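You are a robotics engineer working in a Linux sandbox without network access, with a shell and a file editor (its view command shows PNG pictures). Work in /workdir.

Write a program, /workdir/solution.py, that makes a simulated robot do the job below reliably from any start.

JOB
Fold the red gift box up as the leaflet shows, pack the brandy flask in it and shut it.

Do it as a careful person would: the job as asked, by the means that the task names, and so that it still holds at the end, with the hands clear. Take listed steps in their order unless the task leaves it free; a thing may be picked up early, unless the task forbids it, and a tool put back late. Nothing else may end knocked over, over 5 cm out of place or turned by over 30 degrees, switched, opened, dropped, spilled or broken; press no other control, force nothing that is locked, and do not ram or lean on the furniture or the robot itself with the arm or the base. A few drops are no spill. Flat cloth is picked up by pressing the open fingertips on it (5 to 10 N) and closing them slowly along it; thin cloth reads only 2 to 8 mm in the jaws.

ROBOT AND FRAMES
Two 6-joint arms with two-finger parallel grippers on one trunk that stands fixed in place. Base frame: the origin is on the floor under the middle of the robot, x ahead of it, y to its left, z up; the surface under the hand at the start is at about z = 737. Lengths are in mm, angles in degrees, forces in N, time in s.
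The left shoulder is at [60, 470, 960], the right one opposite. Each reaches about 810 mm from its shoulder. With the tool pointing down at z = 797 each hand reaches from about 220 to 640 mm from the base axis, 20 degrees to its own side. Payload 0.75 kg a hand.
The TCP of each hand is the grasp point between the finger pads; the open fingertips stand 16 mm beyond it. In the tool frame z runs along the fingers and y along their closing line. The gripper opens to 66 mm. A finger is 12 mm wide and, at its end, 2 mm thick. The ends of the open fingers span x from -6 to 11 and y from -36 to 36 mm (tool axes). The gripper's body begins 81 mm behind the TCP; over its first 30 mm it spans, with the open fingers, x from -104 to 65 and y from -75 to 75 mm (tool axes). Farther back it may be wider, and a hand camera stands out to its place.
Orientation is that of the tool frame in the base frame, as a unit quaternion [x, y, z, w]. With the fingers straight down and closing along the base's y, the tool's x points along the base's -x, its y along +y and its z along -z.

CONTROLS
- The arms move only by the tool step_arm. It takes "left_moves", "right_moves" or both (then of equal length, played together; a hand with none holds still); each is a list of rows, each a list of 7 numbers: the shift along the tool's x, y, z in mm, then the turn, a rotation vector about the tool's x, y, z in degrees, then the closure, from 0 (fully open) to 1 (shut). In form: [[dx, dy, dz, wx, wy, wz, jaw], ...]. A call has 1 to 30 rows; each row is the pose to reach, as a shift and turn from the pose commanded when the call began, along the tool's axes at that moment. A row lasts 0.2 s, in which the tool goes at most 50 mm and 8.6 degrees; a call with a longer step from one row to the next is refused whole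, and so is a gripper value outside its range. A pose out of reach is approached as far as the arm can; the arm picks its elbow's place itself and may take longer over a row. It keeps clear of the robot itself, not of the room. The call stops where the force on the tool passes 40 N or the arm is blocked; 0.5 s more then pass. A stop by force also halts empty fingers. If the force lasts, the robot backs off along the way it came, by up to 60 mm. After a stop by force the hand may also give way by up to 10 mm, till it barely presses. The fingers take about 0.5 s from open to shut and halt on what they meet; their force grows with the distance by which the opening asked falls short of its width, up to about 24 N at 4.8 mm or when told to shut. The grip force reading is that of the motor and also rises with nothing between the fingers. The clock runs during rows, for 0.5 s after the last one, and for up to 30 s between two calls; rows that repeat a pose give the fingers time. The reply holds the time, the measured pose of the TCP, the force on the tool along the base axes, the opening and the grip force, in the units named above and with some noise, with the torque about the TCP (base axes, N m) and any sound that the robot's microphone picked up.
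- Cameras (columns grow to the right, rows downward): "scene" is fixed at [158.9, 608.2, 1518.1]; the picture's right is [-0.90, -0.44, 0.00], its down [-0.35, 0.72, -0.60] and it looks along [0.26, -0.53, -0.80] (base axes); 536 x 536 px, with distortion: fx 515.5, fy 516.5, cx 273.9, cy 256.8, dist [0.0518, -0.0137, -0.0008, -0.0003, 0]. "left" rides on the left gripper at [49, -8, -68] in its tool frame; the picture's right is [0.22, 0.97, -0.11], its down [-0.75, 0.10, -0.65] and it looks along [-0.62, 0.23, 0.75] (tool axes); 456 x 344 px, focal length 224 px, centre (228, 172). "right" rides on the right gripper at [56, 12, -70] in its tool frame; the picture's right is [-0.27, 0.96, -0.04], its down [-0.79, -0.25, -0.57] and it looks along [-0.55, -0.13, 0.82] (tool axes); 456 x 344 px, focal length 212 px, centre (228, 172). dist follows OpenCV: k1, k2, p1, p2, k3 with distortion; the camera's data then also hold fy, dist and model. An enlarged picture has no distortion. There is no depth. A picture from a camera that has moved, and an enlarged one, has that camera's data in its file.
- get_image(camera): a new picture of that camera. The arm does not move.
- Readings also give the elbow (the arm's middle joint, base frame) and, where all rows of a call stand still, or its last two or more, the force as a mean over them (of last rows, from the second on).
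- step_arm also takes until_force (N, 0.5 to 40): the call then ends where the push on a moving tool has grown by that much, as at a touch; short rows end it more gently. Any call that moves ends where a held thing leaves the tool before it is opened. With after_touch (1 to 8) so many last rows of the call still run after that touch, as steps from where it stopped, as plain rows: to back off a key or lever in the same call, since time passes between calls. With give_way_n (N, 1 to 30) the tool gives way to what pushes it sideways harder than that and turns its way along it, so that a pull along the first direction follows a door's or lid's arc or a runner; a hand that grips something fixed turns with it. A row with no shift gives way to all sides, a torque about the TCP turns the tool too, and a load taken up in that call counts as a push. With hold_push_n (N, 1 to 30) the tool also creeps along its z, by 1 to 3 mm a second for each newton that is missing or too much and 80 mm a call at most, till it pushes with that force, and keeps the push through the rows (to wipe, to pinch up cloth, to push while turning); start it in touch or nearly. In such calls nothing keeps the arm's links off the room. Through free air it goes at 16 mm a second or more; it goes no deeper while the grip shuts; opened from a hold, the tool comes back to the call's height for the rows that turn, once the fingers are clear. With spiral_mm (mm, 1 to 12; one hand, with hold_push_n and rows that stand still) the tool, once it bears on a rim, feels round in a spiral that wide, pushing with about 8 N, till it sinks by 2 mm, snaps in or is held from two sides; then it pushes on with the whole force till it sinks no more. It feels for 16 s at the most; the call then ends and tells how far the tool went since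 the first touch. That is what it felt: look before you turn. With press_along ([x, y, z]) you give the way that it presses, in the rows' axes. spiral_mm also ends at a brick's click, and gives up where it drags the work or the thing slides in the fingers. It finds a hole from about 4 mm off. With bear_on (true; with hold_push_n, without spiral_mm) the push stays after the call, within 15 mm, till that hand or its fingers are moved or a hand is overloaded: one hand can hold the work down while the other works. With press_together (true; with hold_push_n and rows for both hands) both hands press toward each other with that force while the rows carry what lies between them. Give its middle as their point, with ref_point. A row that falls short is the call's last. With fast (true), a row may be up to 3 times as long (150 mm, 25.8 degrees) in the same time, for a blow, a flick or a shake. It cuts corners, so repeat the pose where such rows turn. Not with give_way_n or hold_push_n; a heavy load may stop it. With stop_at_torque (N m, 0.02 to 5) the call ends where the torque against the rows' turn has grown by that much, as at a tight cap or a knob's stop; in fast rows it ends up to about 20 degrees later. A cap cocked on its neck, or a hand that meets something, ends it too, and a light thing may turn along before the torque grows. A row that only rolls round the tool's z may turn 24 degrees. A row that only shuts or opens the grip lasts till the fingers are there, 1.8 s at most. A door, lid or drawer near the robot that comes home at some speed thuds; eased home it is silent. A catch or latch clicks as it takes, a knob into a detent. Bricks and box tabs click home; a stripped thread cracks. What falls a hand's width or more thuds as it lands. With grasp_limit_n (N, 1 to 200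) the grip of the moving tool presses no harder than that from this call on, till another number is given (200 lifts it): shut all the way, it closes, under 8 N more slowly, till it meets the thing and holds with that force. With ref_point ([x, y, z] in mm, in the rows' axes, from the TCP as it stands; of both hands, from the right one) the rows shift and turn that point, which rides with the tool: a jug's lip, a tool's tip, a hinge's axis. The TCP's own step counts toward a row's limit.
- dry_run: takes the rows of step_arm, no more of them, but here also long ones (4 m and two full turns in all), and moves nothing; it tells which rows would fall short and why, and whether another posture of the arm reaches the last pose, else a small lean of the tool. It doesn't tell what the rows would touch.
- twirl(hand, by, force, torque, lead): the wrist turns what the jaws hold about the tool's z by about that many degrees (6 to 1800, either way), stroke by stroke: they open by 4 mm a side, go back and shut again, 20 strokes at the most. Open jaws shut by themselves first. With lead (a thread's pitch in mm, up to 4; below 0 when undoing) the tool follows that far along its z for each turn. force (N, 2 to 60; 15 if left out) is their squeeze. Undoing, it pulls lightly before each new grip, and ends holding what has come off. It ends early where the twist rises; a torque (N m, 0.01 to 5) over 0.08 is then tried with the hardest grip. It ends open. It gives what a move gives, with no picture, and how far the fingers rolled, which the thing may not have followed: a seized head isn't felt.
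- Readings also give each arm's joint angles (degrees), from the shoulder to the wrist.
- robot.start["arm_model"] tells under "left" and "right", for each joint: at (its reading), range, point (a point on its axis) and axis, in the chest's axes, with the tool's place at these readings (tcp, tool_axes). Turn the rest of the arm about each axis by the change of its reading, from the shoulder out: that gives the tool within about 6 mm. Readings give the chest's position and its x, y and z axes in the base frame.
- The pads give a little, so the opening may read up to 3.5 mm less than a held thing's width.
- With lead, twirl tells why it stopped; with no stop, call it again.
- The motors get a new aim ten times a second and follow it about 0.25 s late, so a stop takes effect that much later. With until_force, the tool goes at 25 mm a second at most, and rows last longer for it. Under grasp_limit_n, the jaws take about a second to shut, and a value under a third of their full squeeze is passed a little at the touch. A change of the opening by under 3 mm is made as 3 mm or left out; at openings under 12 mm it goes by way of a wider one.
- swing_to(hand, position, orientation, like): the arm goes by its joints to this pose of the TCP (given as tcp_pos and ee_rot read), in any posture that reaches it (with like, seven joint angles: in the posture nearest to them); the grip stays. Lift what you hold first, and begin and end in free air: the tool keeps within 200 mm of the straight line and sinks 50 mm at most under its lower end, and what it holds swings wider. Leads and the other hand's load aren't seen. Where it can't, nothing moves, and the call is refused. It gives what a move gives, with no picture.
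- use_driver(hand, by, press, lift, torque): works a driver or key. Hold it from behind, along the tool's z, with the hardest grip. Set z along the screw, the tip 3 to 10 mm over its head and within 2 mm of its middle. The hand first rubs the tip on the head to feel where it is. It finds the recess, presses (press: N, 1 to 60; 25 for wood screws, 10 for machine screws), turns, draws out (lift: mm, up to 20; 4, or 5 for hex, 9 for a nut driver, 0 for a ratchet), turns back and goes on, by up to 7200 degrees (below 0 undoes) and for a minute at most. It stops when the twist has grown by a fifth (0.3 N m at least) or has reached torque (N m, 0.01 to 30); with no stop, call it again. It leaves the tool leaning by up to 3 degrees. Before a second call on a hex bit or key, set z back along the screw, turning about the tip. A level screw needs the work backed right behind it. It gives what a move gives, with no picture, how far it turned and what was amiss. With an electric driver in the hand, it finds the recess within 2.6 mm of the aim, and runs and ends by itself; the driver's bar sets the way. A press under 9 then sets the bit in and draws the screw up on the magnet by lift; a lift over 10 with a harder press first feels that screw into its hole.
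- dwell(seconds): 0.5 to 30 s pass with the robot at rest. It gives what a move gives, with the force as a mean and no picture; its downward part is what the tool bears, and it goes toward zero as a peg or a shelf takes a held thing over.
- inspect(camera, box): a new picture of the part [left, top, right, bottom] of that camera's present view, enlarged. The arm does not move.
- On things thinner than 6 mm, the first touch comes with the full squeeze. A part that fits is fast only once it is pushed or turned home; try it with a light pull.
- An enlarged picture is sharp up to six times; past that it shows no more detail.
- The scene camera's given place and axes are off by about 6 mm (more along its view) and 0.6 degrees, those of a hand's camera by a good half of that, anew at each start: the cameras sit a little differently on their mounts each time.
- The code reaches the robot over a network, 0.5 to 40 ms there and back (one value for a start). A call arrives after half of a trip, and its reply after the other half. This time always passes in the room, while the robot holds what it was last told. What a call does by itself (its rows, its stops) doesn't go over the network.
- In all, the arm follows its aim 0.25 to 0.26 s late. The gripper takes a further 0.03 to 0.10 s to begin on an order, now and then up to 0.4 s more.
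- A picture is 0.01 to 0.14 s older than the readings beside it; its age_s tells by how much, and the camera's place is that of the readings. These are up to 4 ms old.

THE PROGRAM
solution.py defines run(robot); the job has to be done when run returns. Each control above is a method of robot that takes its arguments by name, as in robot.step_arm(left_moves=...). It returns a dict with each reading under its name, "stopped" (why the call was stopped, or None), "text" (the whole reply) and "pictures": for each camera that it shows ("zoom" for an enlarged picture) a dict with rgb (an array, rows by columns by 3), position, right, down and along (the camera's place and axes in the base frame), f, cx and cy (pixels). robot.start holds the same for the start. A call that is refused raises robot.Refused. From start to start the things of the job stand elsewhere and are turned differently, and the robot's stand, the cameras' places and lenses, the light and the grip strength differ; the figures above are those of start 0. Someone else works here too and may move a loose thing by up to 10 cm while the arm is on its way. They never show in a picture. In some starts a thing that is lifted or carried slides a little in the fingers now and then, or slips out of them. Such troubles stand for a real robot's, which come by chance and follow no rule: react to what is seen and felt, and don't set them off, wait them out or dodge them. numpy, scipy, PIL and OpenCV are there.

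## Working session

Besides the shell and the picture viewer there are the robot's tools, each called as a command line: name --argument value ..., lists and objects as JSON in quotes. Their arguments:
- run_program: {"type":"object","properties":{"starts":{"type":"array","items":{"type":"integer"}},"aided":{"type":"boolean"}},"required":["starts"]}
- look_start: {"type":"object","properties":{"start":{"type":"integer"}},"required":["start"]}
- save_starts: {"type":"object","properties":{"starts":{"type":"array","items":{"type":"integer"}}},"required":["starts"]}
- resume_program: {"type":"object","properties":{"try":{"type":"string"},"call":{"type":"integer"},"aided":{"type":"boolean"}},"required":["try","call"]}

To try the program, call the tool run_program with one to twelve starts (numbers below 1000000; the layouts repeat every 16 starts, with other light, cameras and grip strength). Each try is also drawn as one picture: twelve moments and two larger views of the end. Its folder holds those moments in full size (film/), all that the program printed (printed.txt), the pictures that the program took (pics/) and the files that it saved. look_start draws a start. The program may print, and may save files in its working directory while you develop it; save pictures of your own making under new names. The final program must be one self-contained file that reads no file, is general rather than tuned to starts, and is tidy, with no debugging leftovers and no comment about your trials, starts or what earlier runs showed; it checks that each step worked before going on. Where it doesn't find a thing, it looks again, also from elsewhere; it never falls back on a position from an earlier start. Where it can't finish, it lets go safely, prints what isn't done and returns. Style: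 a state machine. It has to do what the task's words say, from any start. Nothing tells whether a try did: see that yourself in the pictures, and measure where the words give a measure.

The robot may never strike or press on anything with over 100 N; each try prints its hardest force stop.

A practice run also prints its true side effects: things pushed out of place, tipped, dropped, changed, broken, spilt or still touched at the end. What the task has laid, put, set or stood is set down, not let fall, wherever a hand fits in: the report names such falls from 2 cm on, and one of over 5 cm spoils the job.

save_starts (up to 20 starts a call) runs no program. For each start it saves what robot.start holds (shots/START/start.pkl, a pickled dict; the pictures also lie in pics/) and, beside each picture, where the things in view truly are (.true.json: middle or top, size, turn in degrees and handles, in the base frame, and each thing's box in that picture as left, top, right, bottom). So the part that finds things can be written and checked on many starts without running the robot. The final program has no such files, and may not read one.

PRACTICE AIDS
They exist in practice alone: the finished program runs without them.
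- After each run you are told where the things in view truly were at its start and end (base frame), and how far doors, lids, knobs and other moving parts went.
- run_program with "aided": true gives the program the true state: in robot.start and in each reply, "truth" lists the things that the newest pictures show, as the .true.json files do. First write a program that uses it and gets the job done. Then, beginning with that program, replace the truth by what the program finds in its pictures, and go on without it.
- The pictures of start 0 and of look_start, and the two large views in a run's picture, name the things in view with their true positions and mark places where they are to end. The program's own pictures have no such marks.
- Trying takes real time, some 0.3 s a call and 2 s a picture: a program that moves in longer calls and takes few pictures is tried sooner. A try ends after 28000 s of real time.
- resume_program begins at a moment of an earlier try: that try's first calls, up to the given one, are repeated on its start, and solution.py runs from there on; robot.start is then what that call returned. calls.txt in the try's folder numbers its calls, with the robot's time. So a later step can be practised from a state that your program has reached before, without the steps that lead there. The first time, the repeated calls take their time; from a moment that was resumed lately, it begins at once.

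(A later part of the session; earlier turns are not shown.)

```bash
cd /workdir && cat src/d_vision.py src/b_model.py
```

```text
# ---------------------------------------------------------------- seeing

CELL = 5.
TABLE_X, TABLE_Y = np.meshgrid(np.arange(0, 900, CELL), np.arange(-650, 650, CELL), indexing='ij')
TABLE_Z = 740.
RED = .16            # how much redder than the table the card is at the least
LEAFLET_WIDTH = 420.
FLASK_HEIGHT = 25.
Place = namedtuple('Place', 'origin yaw')


def redness(rgb):
    return (rgb[..., 0] - rgb[..., 1]) / (rgb[..., 0] + rgb[..., 1] + 20)


def sample(picture, pixels):
    """The picture's values at a grid of pixels; zero beyond its ends."""
    return cv2.remap(picture, np.clip(pixels, -9, 9999).astype(np.float32), None, cv2.INTER_LINEAR)


def table_points(z):
    return np.dstack([TABLE_X, TABLE_Y, np.full(TABLE_X.shape, z)])


def picture_pose(picture):
    return np.array(picture['position']), np.column_stack([picture[key] for key in ('right', 'down', 'along')])


class Eye:
    """A camera on an arm or in the room, with the error of its stated place."""

    def __init__(self, name, start, arm):
        self.arm = arm
        self.error = np.zeros(6)
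        picture = start['pictures'][name]
        first = self.view(picture, read_joints(name, start) if arm else None)
        self.mount, self.focal, self.centre, self.size = first.mount, first.focal, first.centre, first.rgb.shape[1::-1]
        self.sight = self.mount[1] @ [0, -sin(22), cos(22)]

    def pose(self, joints, mount):
        position, axes = mount[0] + self.error[:3], turn(self.error[3:]) @ mount[1]
        if self.arm is None:
            return position, axes
        tip, hand_axes = self.arm.pose(joints)
        return tip + hand_axes @ (position - TCP_TO_TIP), hand_axes @ axes

    def view(self, picture, joints):
        position, axes = picture_pose(picture)
        if self.arm:
            tcp, hand_axes = forward(self.arm.hand, joints)
            position, axes = (position - tcp) @ hand_axes, hand_axes.T @ axes
        return View(picture, self, joints, (position, axes))

    def frame(self, joints, points):
        """The part of the whole picture that shows the points, or None if they are out of sight."""
        position, axes = self.pose(joints, self.mount)
        local = (points - position) @ axes
        pixels = self.centre + self.focal * local[:, :2] / np.maximum(local[:, 2:], 1)
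        low, high = np.clip([pixels.min(0) - 12, pixels.max(0) + 12], 0, self.size)
        return np.r_[low, high].astype(int).tolist() if (high - low).min() > 30 else None


class View:
    """A picture with the best knowledge of where it was taken from."""

    def __init__(self, picture, eye, joints, mount):
        self.eye, self.joints, self.mount = eye, joints, mount
        self.rgb = cv2.GaussianBlur(picture['rgb'].astype(np.float32), (0, 0), .7)
        self.focal, self.centre = picture['f'], np.array([picture['cx'], picture['cy']]) - .5
        self.dark = .4 * np.percentile(self.rgb[::4, ::4, 0], 90)
        red, green = redness(self.rgb), self.rgb[..., 1]
        self.excess = red - np.median(red[green >= .7 * np.percentile(green, 95)]) - RED
        self.locate()

    def hide(self, clouds):
        """Leave out the parts of the picture that the hulls of these clouds of points cover."""
        for cloud in clouds:
            ahead = cloud[(cloud - self.position) @ self.axes[:, 2] > 10]
            if len(ahead) > 2:
                cv2.fillConvexPoly(self.excess, cv2.convexHull(np.int32(self.project(ahead))), 0)

    def locate(self):
        self.position, self.axes = self.eye.pose(self.joints, self.mount)

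    def project(self, points):
        local = (points - self.position) @ self.axes
        return self.centre + self.focal * local[..., :2] / np.maximum(local[..., 2:], .01)

    def colours(self, pixels):
        return sample(self.rgb, pixels)

    def evidence(self, pixels):
        """1 where the picture is red, -1 where it is not, 0 where an arm is in the way."""
        return np.clip(sample(self.excess, pixels) / .1, -1, 1)


Match = namedtuple('Match', 'numbers lifts pixels normals weights sought')


def visible_rim(view, box, rim):
    """The rim points at which the red must end in this view: at the box's outline, or at the pale cut edge of the card.

    Also gives the way from the card's middle to that end, the direction beyond it and the room there.
    """
    rays = (view.position - rim.points) / norm(view.position - rim.points)[:, None]
    facing, edge_on = np.sum(rays * rim.normals, 1), np.sum(rays * rim.outward, 1)
    face = np.where(facing > -.12, 1, -1)[:, None]
    beyond = face * (rim.outward * facing[:, None] - rim.normals * edge_on[:, None]) / np.hypot(facing, edge_on)[:, None]
    lifts = np.where(rim.cut[:, None], face * rim.normals, beyond) * CARD / 2
    outline, bare = (np.isinf(box.hits(view.position, rim.points + step * beyond, rim.panels)) for step in (5, -5))
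    room = np.where(outline, 5, rim.cut * edge_on * CARD / 2)
    points = rim.points + lifts * np.where(outline, 1, -1)[:, None]
    shown = (room > .6) & ((points - view.position) @ view.axes[:, 2] > 40) & ((np.abs(facing) > .12) | rim.cut & ~bare)
    shown &= (view.evidence(view.project(points[:, None] + 4 * beyond[:, None] * [[-1], [1]])) != 0).all(1)
    shown &= box.hits(view.position, points, rim.panels) > norm(points - view.position) - 2
    return np.flatnonzero(shown), lifts[shown], beyond[shown], room[shown]


def match_box(view, box, reach):
    """For each visible point of the box's rim, the edge in the picture within `reach` mm of it."""
    rim = box.rim()
    numbers, lifts, beyond, room = visible_rim(view, box, rim)
    if len(numbers) < 2:
        return None
    points = rim.points[numbers] + lifts
    pixels, scales = view.project(points), (points - view.position) @ view.axes[:, 2] / view.focal
    along = view.project(points + np.cross(rim.normals, rim.outward)[numbers]) - pixels
    normals = along[:, ::-1] * [1, -1] / norm(along)[:, None]
    normals *= np.sign(np.sum((view.project(points + beyond) - pixels) * normals, 1))[:, None]
    strides = normals * np.maximum(reach / scales / 20, .25)[:, None]
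    line = pixels[:, None] + strides[:, None] * np.arange(-24, 25)[:, None]
    inside, outside = ((normals * length[:, None])[:, None] for length in (1 + 2 / scales, room * (.4 + 1 / scales)))
    tint = view.colours(line) @ [1, -1.1, 0]
    drops = tint[:, :-4] - tint[:, 4:]
    inner, outer = sample(view.excess, line - inside), sample(view.excess, line + outside)
    fitting = (inner > 0) & (outer != 0) & (outer + RED < (inner + RED) * np.where(room < 5, .8, .6)[:, None])
    scores = drops[:, 2:-2] * fitting[:, 4:-4] / (1 + (np.arange(-20, 21) / 25) ** 2)
    best, rows = scores.argmax(1), np.arange(len(line))
    before, peak, after = (drops[rows, best + i] for i in (0, 2, 4))
    steps = best - 20 + np.clip((after - before) / np.maximum(2 * peak - before - after, 1e-6), -2, 2)
    found = scores.max(1) > 4
    parts = (numbers, lifts, pixels + strides * steps[:, None], normals * scales[:, None], 1 / (1 + scales ** 2 / 2))
    return Match(*(part[found] for part in parts), len(numbers))


def fit(views, build, values, spreads, reaches):
    """Adjust the values until the thing built from them lies on the edges in the pictures.

    Returns the values, how uncertain each still is, and the misses in each view that shows the thing.
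    """
    moved = np.zeros(len(values))
    for reach in reaches:
        thing = build(values + moved * spreads)
        matches = {view: found for view in views if (found := match_box(view, thing, reach))}

        def misses(change):
            points = build(values + (moved + change) * spreads).rim().points
            return [np.sum((view.project(points[m.numbers] + m.lifts) - m.pixels) * m.normals, 1)
                    for view, m in matches.items()]

        miss = np.concatenate([[], *misses(0)])
        slopes = np.column_stack([np.concatenate([[], *misses(change)]) - miss for change in np.eye(len(values)) / 100]) * 100
        change = np.zeros(len(values))
        for _ in range(8):
            weights = np.concatenate([[], *(m.weights for m in matches.values())])
            weights /= (4 + reach ** 2 / 8) * (1 + ((miss + slopes @ change) / (reach / 4)) ** 2) ** 2
            firmness = (slopes.T * weights) @ slopes + np.eye(len(values))
            change = -np.linalg.solve(firmness, slopes.T @ (weights * miss) + moved)
        moved += change
    return values + moved * spreads, spreads * np.sqrt(np.diag(np.linalg.inv(firmness))), dict(zip(matches, misses(0)))


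def calibrate(views, eyes, blank):
    """Fit the errors of both arms and of all cameras, and the flat blank's place and size, to the pictures."""
    errors = [eye.error for eye in eyes.values()]
    spreads = [np.repeat([3, .4] if eye.arm else [8, .7], 3) for eye in eyes.values()]
    for hand in HANDS:
        errors += [eyes[hand].arm.offsets, eyes[hand].arm.shift]
        spreads += [[2, 1, 1, 4, 2, 4], [3, 3, 3]]

    def build(values):
        for error, part in zip(errors, np.split(values[7:], np.cumsum([len(error) for error in errors]))):
            error[:] = part
        for view in views:
            view.locate()
        return Box(values[:3], values[3], values[4:7])

    values, _, misses = fit(views, build, np.concatenate([blank.origin, [blank.yaw], blank.size, *errors]),
                            np.concatenate([[20, 20, 8, 5, 8, 7, 4], *spreads]), (60, 50, 40, 30, 20, 14, 10, 6, 4, 4))
    return build(values), misses


def agreement(views, box):
    """How many of the rim's points are seen where they should be, and how many are not."""
    matches = [match for view in views if (match := match_box(view, box, 4))]
    found = sum(len(match.numbers) for match in matches)
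    return np.array([found, sum(match.sought for match in matches) - found])


def refine_box(views, box, spreads, reaches):
    """Fit the box's place, and the creases that have a spread, to the pictures."""
    def build(values):
        return box.moved(*values[:3]).folded(zip(spreads, values[3:]))

    values = np.r_[box.origin[:2], box.yaw, [box.angles[crease] for crease in spreads]]
    return build(fit(views, build, values, np.r_[8, 8, 4, list(spreads.values())], reaches)[0])


def measure_box(views, box, free, unsure):
    """The box that fits the pictures best: free creases may have crept, unsure ones may stand at any angle."""
    spreads = {crease: 15 if crease in unsure else 4 for crease in (*free, *unsure)}
    box = refine_box(views, box, spreads, (20, 12, 7))
    for crease in unsure:
        start = box.angles[crease]
        angle = max(start + np.arange(-6 * ((start + 45) // 6), 125 - start, 6), key=lambda angle:
                    agreement(views, box.folded({crease: angle})) @ [1, -.5] - abs(angle - start) / 12)
        box = box.folded({crease: angle})
    return refine_box(views, box, spreads, (8, 5, 4))


def search_box(views, box):
    """The place near the last known one where all of the box falls on red in every picture."""
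    rim = box.rim()
    points = (rim.points - 6 * rim.outward)[::3] - box.origin
    origins = box.origin + np.mgrid[-140:141:7, -140:141:7, 0:1].reshape(3, -1).T
    yaws = np.arange(-60, 61, 5)
    scores = np.array([sum(view.evidence(view.project(origins[:, None] + points @ rz(yaw).T)).mean(1) for view in views)
                       for yaw in yaws])
    turned, shifted = np.unravel_index(scores.argmax(), scores.shape)
    return box.moved(*origins[shifted, :2], box.yaw + yaws[turned])


def best_overlay(seen, cell, radius, pattern, yaws):
    """The score, the cell and the yaw at which a pattern, a function of x and y, fits the layers of a map best."""
    ticks = np.arange(-radius, radius + cell, cell)
    x, y = np.meshgrid(ticks, ticks, indexing='ij')
    found = []
    for yaw in yaws:
        kernels = pattern(x * cos(yaw) + y * sin(yaw), y * cos(yaw) - x * sin(yaw))
        score = sum(cv2.filter2D(np.float32(layer), -1, np.float32(kernel), borderType=cv2.BORDER_CONSTANT)
                    for layer, kernel in zip(seen, kernels))
        found.append((score.max(), np.unravel_index(score.argmax(), score.shape), yaw))
    return max(found)


def contrast(inside, around):
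    """Weights that take the mean inside a region less the mean of what is round it."""
    around = around & ~inside
    return inside / inside.sum() - around / around.sum()


def find_blank(views, z=TABLE_Z, size=USUAL_SIZE):
    """Search the whole table for the flat blank."""
    def pattern(x, y):
        shape = on_blank(size, x, y)
        return [contrast(shape, cv2.dilate(np.uint8(shape), np.ones((9, 9))) > 0)]

    points = table_points(z)
    seen = np.clip(sum(view.evidence(view.project(points + UP * CARD)) for view in views), -1, 1)
    score, cell, yaw = best_overlay([seen], CELL, 300, pattern, range(-180, 180, 4))
    return Box(points[cell], yaw, size) if score > .7 else None


def flask_pattern(x, y):
    """A purple dot on a pale label on an amber body."""
    dot = np.hypot(x + 18.5, y)
    label = (np.abs(x + 18.5) < 31) & (np.abs(y) < 21.5)
    outside = np.maximum(np.abs(y) - np.clip(49 - x, 9, 27), np.abs(x) - 63)
    return contrast(dot < 8, dot < 12), contrast((outside < 0) & ~label, outside < 8)


def find_flask(views, z, near=None):
    """Search the whole table, or the surroundings of an earlier find, for the flask lying at height z."""
    cell = 2.5 if near is None else .5
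    if near is None:
        x, y = np.mgrid[150:800:cell, -560:560:cell]
        yaws = range(-180, 180, 10)
    else:
        x, y = np.mgrid[-90:90:cell, -90:90:cell] + near.origin[:2, None, None]
        yaws = near.yaw + np.arange(-12, 13)
    points = np.dstack([x, y, np.full(x.shape, z)])
    layers, count = 0, .002
    for view in views:
        red, green, blue = np.moveaxis(view.colours(view.project(points + UP * FLASK_HEIGHT)), -1, 0)
        rays = view.position - points
        lit = (np.maximum(red, blue) > .8 * view.dark) * (300 * rays[..., 2] / norm(rays) ** 2) ** 4
        purple = (np.minimum(blue, red) - green - np.maximum(red - 1.4 * blue, 0)) / (blue + green + 20)
        amber = (np.minimum(green + .3 * (red - green), 2 * green - blue) - blue) / (green + blue + 20)
        layers, count = layers + lit * np.clip([purple / .12, amber / .25 - .5], 0, 1), count + lit
    score, spot, yaw = best_overlay(layers / count, cell, 75, flask_pattern, yaws)
    return Place(points[spot], yaw) if score > .6 else None


def find_leaflet(views, z):
    """The middle and the yaw of the dark line where the leaflet stands on the table."""
    points = table_points(z)
    line, count = 0, 2
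    for view in views:
        before, on, behind = (view.colours(view.project(points + [step, 0, 0]))[..., 1] for step in (-14, 0, 12))
        pale = np.all([view.evidence(view.project(points + [step, 0, 0])) < -.5 for step in (-14, 0, 12)], 0)
        line, count = line + pale * np.clip(np.minimum(before, behind) / (on + 1) - 1, 0, .2), count + pale

    def pattern(x, y):
        weights = np.maximum(1 - np.abs(x) / CELL, 0) * (np.abs(y) < LEAFLET_WIDTH / 2)
        return [weights / weights.sum()]

    _, cell, yaw = best_overlay([line / count * (TABLE_X > 400)], CELL, 215, pattern, range(-40, 41))
    return Place(points[cell], yaw)


def find_table(views, blank):
    """For each cell, how far it is from the edge of the table; the table has the colour that is round the blank."""
    points = table_points(blank.origin[2])
    covered = on_blank(blank.size, *np.moveaxis(blank.local('left', points), -1, 0)[:2])
    away = distance_transform_edt(~covered) * CELL
    votes = 0
    for view in views:
        rgb = view.colours(view.project(points))
        lit, hue = rgb[..., 0] > view.dark, np.diff(np.log(rgb + 10))
        beside = lit & (away > 10) & (away < 50)
        if beside.sum() > 300:
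            alike = (norm(hue - np.median(hue[beside], 0)) < .11) & (rgb[..., 1] > .7 * np.median(rgb[beside, 1]))
            votes += lit * np.where(alike, 1, -1)
    votes, fits = np.where(covered, .5, np.clip(votes / 3, -1, 1) - .2), []
    for yaw in range(-30, 31):
        x, y, _ = np.moveaxis((points - blank.origin) @ rz(yaw), -1, 0)
        rooms = []
        for outward, band in ((-x, np.abs(y) < 400), (y, np.abs(x - 100) < 130), (-y, np.abs(x - 100) < 130)):
            sums = np.cumsum(np.histogram(outward[band], np.arange(0, 900, CELL), weights=votes[band])[0])
            rooms.append((sums.argmax() + 1) * CELL - outward)
        room = np.min(rooms, 0)
        fits.append((votes[room > 0].sum(), yaw, room))
    return max(fits)[2]


# ---------------------------------------------------------------- the box

CARD = 3.
USUAL_SIZE = (185., 102., 50.)
Panel = namedtuple('Panel', 'parent hinge outward outline')


@lru_cache(16)
def cut_net(length, width, height):
    """The panels of the flat blank, parents first, with outlines in the box frame."""
    l, w = length / 2, width / 2
    wall_end, ear, wall_top = l - 3.1, w - 4.2, w + height
    outer, top, inner = l + height, l + height + 6.7, l + 2 * height + 4
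    lid, lid_end, wing, tuck_end = width - 2.7, l - 10.8, height - 9.8, l - 15.8
    tuck = wall_top + lid + height - 6
    ear_outline = [(w + 3.8, wall_end), (w + 3.8, wall_end + ear - 3.5), (w + 7.8, wall_end + ear),
                   (w + .63 * height, wall_end + ear), (wall_top - 3.4, wall_end + ear / 2),
                   (wall_top - 1.8, wall_end)]
    wing_shape = ((0, 0), (.012, .16), (.047, .35), (.11, .51), (.195, .68), (.42, 1), (.755, 1))
    wing_outline = [(wall_top + 3.3 + a * lid, lid_end + b * wing) for a, b in wing_shape]
    wing_outline.append((wall_top + lid - 6.5, lid_end))
    tuck_outline = [(wall_top + lid, tuck_end)]
    tuck_outline += [(tuck - 22 + 22 * sin(a), tuck_end - 22 + 22 * cos(a)) for a in (0, 30, 60, 90)]
    front_outline = [(11 - wall_top, 2), (7.5 - wall_top, 8), (-wall_top, 11.5), (-wall_top, wall_end),
                     (-w, wall_end)]

    def whole(half):
        return half + [(x, -y) for x, y in half[::-1]]

    net = {'base': Panel(None, None, None, whole([(-w, l), (w, l)])),
           'front': Panel('base', (-w, 0), (-1, 0), whole(front_outline)),
           'back': Panel('base', (w, 0), (1, 0), whole([(w, wall_end), (wall_top, wall_end)])),
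           'lid': Panel('back', (wall_top, 0), (1, 0), whole([(wall_top, lid_end), (wall_top + lid, lid_end)])),
           'tuck': Panel('lid', (wall_top + lid, 0), (1, 0), whole(tuck_outline))}
    for hand, s in SIDE.items():
        for name, parent, hinge, outline in (
                ('front ear', 'front', wall_end, [(-x, y) for x, y in ear_outline]),
                ('back ear', 'back', wall_end, ear_outline),
                ('wing', 'lid', lid_end, wing_outline),
                ('outer', 'base', l, [(w, l), (w + 1.6, l + 6), (w + 1.6, outer), (-w - 1.6, outer),
                                      (-w - 1.6, l + 6), (-w, l)]),
                ('top', hand + ' outer', outer, [(w - 2.4, outer), (w - 2.4, top), (2.4 - w, top), (2.4 - w, outer)]),
                ('inner', hand + ' top', top, [(w - 2.4, top), (w - 5.8, inner), (5.8 - w, inner), (2.4 - w, top)])):
            net[f'{hand} {name}'] = Panel(parent, (0, s * hinge), (0, s), [(x, s * y) for x, y in outline])
    return net


def fold_net(net, angles):
    """For each panel, the turn and shift that take its flat outline to its folded place."""
    places = {}
    for name, panel in net.items():
        if panel.parent is None:
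            places[name] = np.eye(3), UP * CARD / 2
            continue
        axes, shift = places[panel.parent]
        angle = angles[name]
        fold = ry(-angle * panel.outward[0]) if panel.outward[0] else rx(angle * panel.outward[1])
        hinge = np.array([*panel.hinge, 0.])
        places[name] = axes @ fold, shift + axes @ (hinge - fold @ hinge)
    return places


@lru_cache(16)
def net_bounds(*size):
    """For each panel, the lines that bound it: inside is where (x, y, 1) times each of them is negative."""
    net = cut_net(*size)
    lines = np.tile([0., 0., -1.], (len(net), 10, 1))
    for panel_lines, panel in zip(lines, net.values()):
        hull = ConvexHull(panel.outline).equations
        panel_lines[:len(hull)] = hull
    return lines


def on_blank(size, x, y):
    points = np.stack([x, y, np.ones_like(x)], -1)
    return np.any([(points @ lines.T).max(-1) <= 0 for lines in net_bounds(*size)], 0)


@lru_cache(16)
def net_rim(*size):
    """Points all round each flat panel: its number, the point, the outward direction and whether the card is cut there."""
    rows = []
    for number, (panel, usual) in enumerate(zip(cut_net(*size).values(), cut_net(*USUAL_SIZE).values())):
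        corners = np.array(panel.outline)
        sides = np.roll(corners, -1, 0) - corners
        winding = np.sign(np.sum(corners[:, 0] * sides[:, 1] - corners[:, 1] * sides[:, 0]))
        for corner, side, count in zip(corners, sides, norm(np.roll(usual.outline, -1, 0) - usual.outline) // 7):
            outward = winding * side[::-1] * [1, -1] / norm(side)
            rows += [(number, *(corner + side * (i + .5) / count), 0, *outward, 0) for i in range(int(count))]
    numbers, points, outward = np.split(np.array(rows), [1, 4], 1)
    return np.int32(numbers[:, 0]), points, outward, ~on_blank(size, *(points + outward).T[:2])


CREASES = tuple(cut_net(*USUAL_SIZE))[1:]
Rim = namedtuple('Rim', 'panels points outward normals cut')
Way = namedtuple('Way', 'tip axes gap push', defaults=(np.zeros(3),))


class Box:
    """What is believed about the box: its place, its size and the angle of each crease."""

    def __init__(self, origin, yaw, size, angles=()):
        self.origin = np.array(origin, float)
        self.yaw = float(yaw)
        self.size = np.array(size, float)
        self.angles = dict.fromkeys(CREASES, 0.) | dict(angles)

    def moved(self, x, y, yaw):
        return Box([x, y, self.origin[2]], yaw, self.size, self.angles)

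    def folded(self, angles):
        return Box(self.origin, self.yaw, self.size, self.angles | dict(angles))

    @property
    def halves(self):
        """Half the length, half the width and the height."""
        return self.size * [.5, .5, 1]

    def flap_lift(self, hand):
        """How high the end of a side flap stands off the table."""
        outer, top, inner = (self.angles[f'{hand} {crease}'] for crease in ('outer', 'top', 'inner'))
        return self.size[2] * (sin(outer) + sin(outer + top + inner))

    def places(self):
        """The axes and the origin of each folded panel in the base frame."""
        axes, shifts = zip(*fold_net(cut_net(*self.size), self.angles).values())
        return rz(self.yaw) @ np.array(axes), self.origin + np.array(shifts) @ rz(self.yaw).T

    def rim(self):
        panels, points, outward, cut = net_rim(*self.size)
        axes, shifts = (part[panels] for part in self.places())
        return Rim(panels, np.einsum('nij,nj->ni', axes, points) + shifts,
                   np.einsum('nij,nj->ni', axes, outward), axes[:, :, 2], cut)

    def hits(self, eye, points, own):
        """How far from the eye the ray to each point first meets a panel other than its own."""
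        axes, shifts = self.places()
        starts = (eye - shifts)[:, None] @ axes
        rays = (points - eye) / norm(points - eye)[:, None] @ axes
        lengths = -starts[..., 2] / (rays[..., 2] + 1e-9)
        spots = starts + rays * lengths[..., None] + UP
        met = ((spots @ net_bounds(*self.size).transpose(0, 2, 1)).max(2) < 0) & (lengths > 0)
        return np.where(met & (np.arange(len(axes))[:, None] != own), lengths, np.inf).min(0)

    def side_axes(self, hand):
        """The box's axes, mirrored so that Y points to that hand's side."""
        return rz(self.yaw) * [1, SIDE[hand], 1]

    def way(self, hand, point, axes, gap, push=(0, 0, 0)):
        """A waypoint from the terms of the left hand, mirrored for the right one."""
        side = self.side_axes(hand)
        return Way(self.origin + side @ point, side @ axes * [1, SIDE[hand], 1], gap, side @ push)

    def local(self, hand, point):
        return (point - self.origin) @ self.side_axes(hand)
```

```bash
cd /workdir && cat src/a_kin.py | sed -n 1,195p; cat dev.py; cat mk.py; cat t15.py; cat lg.sh
```

```text
"""Fold the gift box, pack the flask and shut the lid.

Lengths are in mm, angles in degrees, forces in N.  The box frame has X toward the lid,
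Y to the left and its origin on the table under the middle of the box's floor.
"""
import re
from collections import namedtuple
from contextlib import suppress
from functools import lru_cache, partial
from itertools import product

import cv2
import numpy as np
from scipy.ndimage import distance_transform_edt
from scipy.spatial import ConvexHull
from scipy.spatial.distance import cdist
from scipy.spatial.transform import Rotation

HANDS = ('left', 'right')
SIDE = {'left': 1, 'right': -1}
OTHER = {'left': 'right', 'right': 'left'}
UP = np.array([0., 0., 1.])


class Trouble(Exception):
    """A step did not go as planned."""


# ---------------------------------------------------------------- geometry

def cos(angle):
    return np.cos(np.radians(angle))


def sin(angle):
    return np.sin(np.radians(angle))


def atan2(y, x):
    return np.degrees(np.arctan2(y, x))


def acos(x):
    return np.degrees(np.arccos(np.clip(x, -1, 1)))


def wrap(angle, period=360):
    return (np.asarray(angle) + period / 2) % period - period / 2


def norm(v):
    return np.linalg.norm(v, axis=-1)


def rx(angle):
    c, s = cos(angle), sin(angle)
    return np.array([[1, 0, 0], [0, c, -s], [0, s, c]])


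def ry(angle):
    c, s = cos(angle), sin(angle)
    return np.array([[c, 0, s], [0, 1, 0], [-s, 0, c]])


def rz(angle):
    c, s = cos(angle), sin(angle)
    return np.array([[c, -s, 0], [s, c, 0], [0, 0, 1]])


def turn_between(first, second):
    """The rotation vector, in the first frame's axes, that turns it into the second."""
    return Rotation.from_matrix(first.T @ second).as_rotvec(degrees=True)


def turn(vector):
    return Rotation.from_rotvec(vector, degrees=True).as_matrix()


def tool(heading, tilt, roll):
    """Tool axes that point toward a heading, tilted from straight down; roll 0 has the camera on top."""
    return rz(heading) @ ry(-tilt) @ rx(180) @ rz(roll)


# ---------------------------------------------------------------- the arms

UPPER_ARM = np.array([59.55, 0., 300.])
FOREARM = 300.
WRIST_TO_TCP = 199.8
TCP_TO_TIP = np.array([2., 0., 16.])
JOINT_MIN = np.array([-175., -104, 2, -175, 3, -176])
JOINT_MAX = np.array([175., 70, 178, 175, 126, 176])
SERVO_STIFFNESS = np.array([43, 265, 227, 78, 37, 10.4])      # N m / rad
SERVO_FRICTION = np.array([.31, .57, .35, .10, .14, .26])     # degrees of lag
LINK_MOMENTS = np.array([5.02, 2.49, .15])                    # N m with the link level
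OPEN = 66.


def shoulder(hand):
    return np.array([60., 470. * SIDE[hand], 960.])


def chain(hand, q):
    """The TCP's place and axes, and a point on and the direction of each joint's axis."""
    waist = rz(q[0])
    upper = waist @ ry(q[1])
    fore = upper @ ry(q[2] - 90)
    rolled = fore @ rx(q[3])
    bent = rolled @ ry(q[4])
    root = shoulder(hand)
    elbow = root + upper @ UPPER_ARM
    wrist = elbow + fore[:, 0] * FOREARM
    points = np.array([root, root, elbow, wrist, wrist, wrist])
    axes = np.array([UP, waist[:, 1], waist[:, 1], fore[:, 0], rolled[:, 1], bent[:, 0]])
    return wrist + bent[:, 0] * WRIST_TO_TCP, bent @ rx(q[5]) @ ry(90), points, axes


def forward(hand, q):
    return chain(hand, q)[:2]


def jacobian(hand, q):
    """How the fingertips move with each joint, in mm per radian."""
    tcp, axes, points, joint_axes = chain(hand, q)
    return np.cross(joint_axes, tcp + axes @ TCP_TO_TIP - points).T


def inverse(hand, tcp, axes):
    """The joint angles for a pose of the TCP, or None if it is too far away."""
    wrist = tcp - axes[:, 2] * WRIST_TO_TCP - shoulder(hand)
    span, upper = norm(wrist), norm(UPPER_ARM)
    if span > upper + FOREARM - 1:
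        return None
    heading = atan2(wrist[1], wrist[0])
    slope = atan2(wrist[2], norm(wrist[:2]))
    upper_slope = slope + acos((upper ** 2 + span ** 2 - FOREARM ** 2) / (2 * upper * span))
    fore_slope = slope - acos((FOREARM ** 2 + span ** 2 - upper ** 2) / (2 * FOREARM * span))
    lift = atan2(UPPER_ARM[2], UPPER_ARM[0]) - upper_slope
    m = (rz(heading) @ ry(-fore_slope)).T @ axes @ ry(-90)
    return np.array([heading, lift, 90 - fore_slope - lift,
                     atan2(m[1, 0], -m[2, 0]), acos(m[0, 0]), atan2(m[0, 1], m[0, 2])])


def sag(hand, q):
    """How far each joint gives under the arm's own weight."""
    _, axes, points, joint_axes = chain(hand, q)
    links = np.array([(points[2] - points[1]) / 300, (points[3] - points[2]) / 300, axes[:, 2]])
    levers = joint_axes @ np.cross(links, -UP).T
    levers[2:, 0] = levers[3:, 1] = 0
    return np.degrees(levers @ LINK_MOMENTS / SERVO_STIFFNESS)


def joint_signs(hand):
    return np.where([1, 0, 0, 1, 0, 1], -SIDE[hand], 1)


def read_joints(hand, reading):
    """The joint angles in a reading, refined by the finer reading of the TCP's place."""
    q = np.delete(np.array(reading[hand + '_joint angles'], float), 2) * joint_signs(hand)
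    miss = np.array(reading[hand + '_tcp_pos']) - forward(hand, q)[0]
    q[:3] += np.degrees(np.linalg.lstsq(jacobian(hand, q)[:, :3], miss, rcond=.05)[0])
    return q


def hand_blocks(gap):
    """Middles and half sizes of blocks that enclose the gripper, from the point between the fingertips."""
    blocks = [(-30, 30, -75, 75, 95, 120), (-106, -50, -23, 23, 112, 155), (43, 65, -20, 20, 80, 100),
              (-50, 60, -15, 15, 100, 150), (-40, 40, -40, 40, 120, 235)]
    for near, far, half in ((0, 10, 7), (10, 22, 10), (22, 40, 14), (40, 58, 19), (58, 95, 28)):
        back = gap / 2 + min(28, 1.5 + .14 * (near + 2 * far))
        blocks += [(-half, half, gap / 2, back, near, far), (-half, half, -back, -gap / 2, near, far)]
    blocks = np.array(blocks, float)
    low, high = blocks[:, ::2], blocks[:, 1::2]
    return (low + high) / 2 * [1, 1, -1], (high - low) / 2


BLOCK_GRID = np.array([(x, y, z) for x in (-1, 0, 1) for y in (-1, -.5, 0, .5, 1) for z in (-1, 0, 1)])


def hand_points(tip, axes, gap):
    middles, halves = hand_blocks(gap)
    return (middles[:, None] + halves[:, None] * BLOCK_GRID).reshape(-1, 3) @ axes.T + tip


def hand_distance(tip, axes, gap, points):
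    """How far the nearest of the points is from the gripper."""
    middles, halves = hand_blocks(gap)
    out = np.abs(((points - tip) @ axes)[:, None] - middles) - halves
    return (norm(np.maximum(out, 0)) + np.minimum(out.max(2), 0)).min()


def beam_distance(points):
    """How far the nearest of the points is from the cross beam of the robot's own frame."""
    return np.hypot(np.maximum(points[:, 0] - 178, 0), np.maximum(np.abs(points[:, 2] - 814.5) - 24.5, 0)).min()




# ---- development hooks
import pickle, base64, traceback, sys, copy, zlib, io
np.set_printoptions(precision=0,suppress=True,linewidth=200)
LOG=open('log.txt','w'); FULL=open('full.txt','w')
def log(*a): print(*a,file=LOG,flush=True); print(*a,file=FULL,flush=True)
TRUTH={'front wall':'front','back wall':'back','lid':'lid','tuck flap':'tuck'}
for _h in HANDS: TRUTH.update({f'{_h} {a}':f'{_h} {b}' for a,b in (('front ear','front ear'),('back ear','back ear'),('lid wing','wing'),('outer wall','outer'),('wall top','top'),('inner wall','inner'))})
ab=lambda n:''.join(w[0] for w in n.split()) if ' ' in n else n
class _U(pickle.Unpickler):
    def persistent_load(s,n): return globals()[n]
class _P(pickle.Pickler):
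    def persistent_id(s,o): return o.__name__ if isinstance(o,type) and o.__name__ in('Box','Arm','Eye','View','Place','Way','Grip','Rig') else None
def dumps(o): f=io.BytesIO(); _P(f).dump(o); return zlib.compress(f.getvalue())
def loads(b): return _U(io.BytesIO(zlib.decompress(b))).load()
class Counting:
    def __init__(s,r,n=0): s.r=r; s.n=n; s.start=r.start; s.Refused=r.Refused; s.pics=0
    def __getattr__(s,k):
        def f(**a):
            s.n+=1; rep=getattr(s.r,k)(**a); s.pics+=k in('get_image','inspect')
            ex=[l[:170] for l in rep['text'].split('\n') if l and not l.startswith(('left_','right_','chest','time','left joints','right joints'))]
            if ex and k not in('get_image','inspect'): log('  TEXT',s.n,ex)
            return rep
        return f
class Dev(Job):
    shots=[]; looks=[]; gauge=None; known={}
    def hook(s):
        call=s.rig.call
        def logged(name,**a):
            r=call(name,**a); T,A=s.truth(); s.known={**s.known,**A,**{k:T[k] for k in('','brandy flask') if k in T}}
            if name in('step_arm','dwell') and a.get('seconds',9)>.5:
                f=sys._getframe(1)
                while isinstance(f.f_locals.get('self'),Rig) or f.f_code.co_name in('go','go_both','roll'): f=f.f_back
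                if f.f_code.co_name not in('tour','rest','face'): print(s.rig.robot.n,f'{f.f_code.co_name}+{f.f_lineno-f.f_code.co_firstlineno}',s.status(),file=FULL,flush=True)
            return r
        s.rig.call=logged
    def truth(s):
        T={t['name'].replace('red gift box','').strip():t for t in s.rig.reading.get('truth',[])}
        return T,{TRUTH[n]:t['now'] for n,t in T.items() if n in TRUTH}
    def true_place(s,t,yaw=90):
        o,c,d=s.gauge; return (*(o+rz(d)@(t['centre']-c))[:2],float(wrap(t['yaw']+yaw+d)))
    def status(s):
        T,A=s.truth(); b=T.get(''); old=s.__dict__.setdefault('shown',{}); new={n:a for n,a in A.items() if abs(a-old.get(n,0))>2.5}; old.update(new)
        d=f"{np.array(s.true_place(b))-[*s.box.origin[:2],s.box.yaw]} t{b['tilt']}" if b and s.gauge else ''
        return ' '.join([*(f"{ab(n)}={a:.0f}" for n,a in sorted(new.items())),' '.join(d.replace('.','').split()),
            *[h[0]+" "+",".join(f"{v:.0f}" for v in (s.rig.now(h).tip-s.rig.aim(h).tip)@s.box.side_axes(h))+f" g{s.rig.gap(h):.0f}" for h in HANDS if False],
            *[h[0]+" "+",".join(f"{v:.0f}" for v in s.box.local(h,s.rig.now(h).tip))+f" g{s.rig.gap(h):.0f} F{norm(np.array(s.rig.reading[h+'_ft_force'])):.0f}" for h in HANDS if s.box and s.box.local(h,s.rig.now(h).tip)[2]<215]])
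    def survey(s):
        super().survey(); b=s.known.get('')
        if b: s.gauge=(s.box.origin.copy(),np.array(b['centre']),s.box.yaw-b['yaw']-90)
        log('box',s.box.origin,round(s.box.yaw),s.box.size,'flask',s.flask and (s.flask.origin[:2],s.flask.yaw),'leaf',s.leaflet.origin[:2],s.leaflet.yaw,'edge',5*np.argmax(s.table[:,130]>0))
        s.first_views=[]
    def measure(s,views,ex):
        t=s.box.moved(*s.true_place(s.known[''])).folded(ex) if s.gauge and '' in s.known else None
        if t: t.angles.update({k:v for k,v in s.known.items() if k in TRUTH.values() and (k in s.truth()[1] or abs(v-t.angles.get(k,0))<25)})
        s.looks.append((s.state,s.rig.robot.pics,[(n,v.joints) for v in views for n,e in s.eyes.items() if e is v.eye],{h:(s.rig.joints(h),s.rig.gap(h)) for h in HANDS},s.box.folded(ex),(ex,list(s.loose)),copy.deepcopy(t),list(s.truth()[1])))
        open('looks.pkl','wb').write(dumps((s.eyes,s.looks)))
        b=super().measure(views,ex); g=b and agreement(views,b); n=len(s.looks)-1
        if b is None: log(f'   look{n} NO FIT')
        elif t:
            e=np.r_[b.origin[:2]-t.origin[:2],b.yaw-t.yaw]; bad=[f'{ab(k)}:{b.angles[k]:.0f}/{v:.0f}' for k,v in s.truth()[1].items() if k in s.loose and abs(v-b.angles[k])>(8 if 'inner' in k else 4)]
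            (log if bad or np.abs(e).max()>3 else partial(print,file=FULL))(f'   look{n} err',g,e,*bad)
        else: print(f'   look{n}',g,b.origin[:2],round(b.yaw),*[f'{ab(k)}={v:.0f}' for k,v in b.angles.items() if abs(v-s.box.angles[k])>3 or k in ex],file=FULL,flush=True)
        return t if USE_TRUTH else b
    def snap(s,tag):
        v=s.picture('scene',s.box.origin+[0,0,50]+BLOCK_GRID*[110,150,50]); im=cv2.resize(v.rgb[...,::-1],(320,320),interpolation=cv2.INTER_AREA); o=(255*(im/255)**.8).astype('uint8').copy()
        cv2.putText(o,tag,(4,16),0,.5,(255,0,0),2); s.shots.append(o)
        S=s.shots+[o*0]*(-len(s.shots)%5); cv2.imwrite('sheet.png',np.vstack([np.hstack(S[i:i+5]) for i in range(0,len(S),5)]))
    def mark(s):
        d={k:v for k,v in s.__dict__.items() if k!='rig'}
        open(f'mark_{s.rig.robot.n}.pkl','wb').write(dumps((s.rig.robot.n,d,s.rig.arms))); log(f'#{s.rig.robot.n}',s.state)
def run(robot):
    if RESUME: j=Dev.__new__(Dev); j.rig=Rig(Counting(robot)); j.rig.robot.n,d,j.rig.arms=loads(base64.b64decode(RESUME)); j.__dict__.update(d)
    else: j=Dev(Counting(robot)); j.state=next(iter(STATES))
    j.hook()
    try:
        for _ in range(40):
            j.mark()
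            if j.state in(None,STOP) or j.visits[j.state]>=MOST_VISITS or len(TROUBLES)>=MAXT: break
            state=j.state; j.advance()
            if j.box: j.snap(state)
    except Exception: log([l.strip().split(', in ')[-1] for l in traceback.format_exc().split(chr(10)) if ", in " in l][1:],traceback.format_exc().split(chr(10))[-2]); j.snap('error')
TROUBLES=[]
def _wrap(f):
    def g(j):
        try: return f(j)
        except Trouble as t:
            TROUBLES.append(t); log('  TROUBLE',j.rig.robot.n,[l.strip().split(', in ')[-1] for l in traceback.format_exc().split(chr(10)) if ", in " in l][1:5],str(t)[:110]); j.snap('trouble'); raise
    return g
for _k in STATES: STATES[_k]=_wrap(STATES[_k])
"""python mk.py -> final build;  python mk.py dev [truth] [stop=STATE] [RUN_startN:CALL]"""
import sys,glob,base64
s=''.join(open(f).read() for f in sorted(glob.glob('src/*.py'))); A=sys.argv[1:]
if A:
    r=None; stop='-'; mt=3
    for a in A:
        if a.startswith('stop='): stop=a[5:]
        elif a.startswith('max='): mt=int(a[4:])
        elif ':' in a: d,n=a.split(':'); r=base64.b64encode(open(f'runs/{d}/mark_{n}.pkl','rb').read()).decode()
    s+=open('dev.py').read()+open('exp.py').read()+f'MAXT={mt}\nRESUME={r!r}\nSTOP={stop!r}\nUSE_TRUTH={"truth" in A}\n'
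open('solution.py','w').write(s.rstrip()+'\n')
"""python t15.py RUN_startN...: refit stored looks from (truth + noise); prints the bad ones"""
from lib import *
rng=np.random.default_rng(0)
for d in sys.argv[1:]:
  G=[];P=[];T=0
  for i,(state,V,hands,prior,(ex,loose),t,fresh) in enumerate(looks(d)):
    hide(V,hands); P.append(t.origin[0]); t0=time.time()
    p=t.moved(*(np.r_[t.origin[:2],t.yaw]+rng.normal(0,[4,4,2]))).folded({k:t.angles[k]+rng.normal(0,10 if k in ex else 2) for k in loose})
    b=measure_box(V,p,loose,ex); g=np.concatenate([agreement([v],b) for v in V[-2:]]); G.append(g); e=np.r_[b.origin[:2]-t.origin[:2],b.yaw-t.yaw]; T=max(T,time.time()-t0)
    bad=[f"{ab(k)}:{b.angles[k]:.0f}/{v:.0f}" for k,v in t.angles.items() if abs(v-b.angles[k])>(9 if 'inner' in k or 'ear' in k else 5) and k in fresh]
    if bad or np.abs(e).max()>3.5 or g[::2].sum()<40+3*g[1::2].sum(): print(' ',i,g,e,*bad)
  print(d,np.mean(G,0),f'{T:.0f}s','x',*[f'{p:.0f}' for p in P[3::2]])
n=$(ls -d runs/* | tail -1 | cut -c6-8); for d in runs/${1:-$n}_start${2:-*}; do echo "== $d"; grep -v "left the tool\|N'\]$" $d/log.txt | sed 's/stops so far: [0-9]*, the hardest at//; s/(the readings are.*//; s/the force on the tool passed its limit//' | cut -c1-170 | awk '/^#/{printf "%s %s; ", $1, $NF; next} {print}'; echo; done
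```

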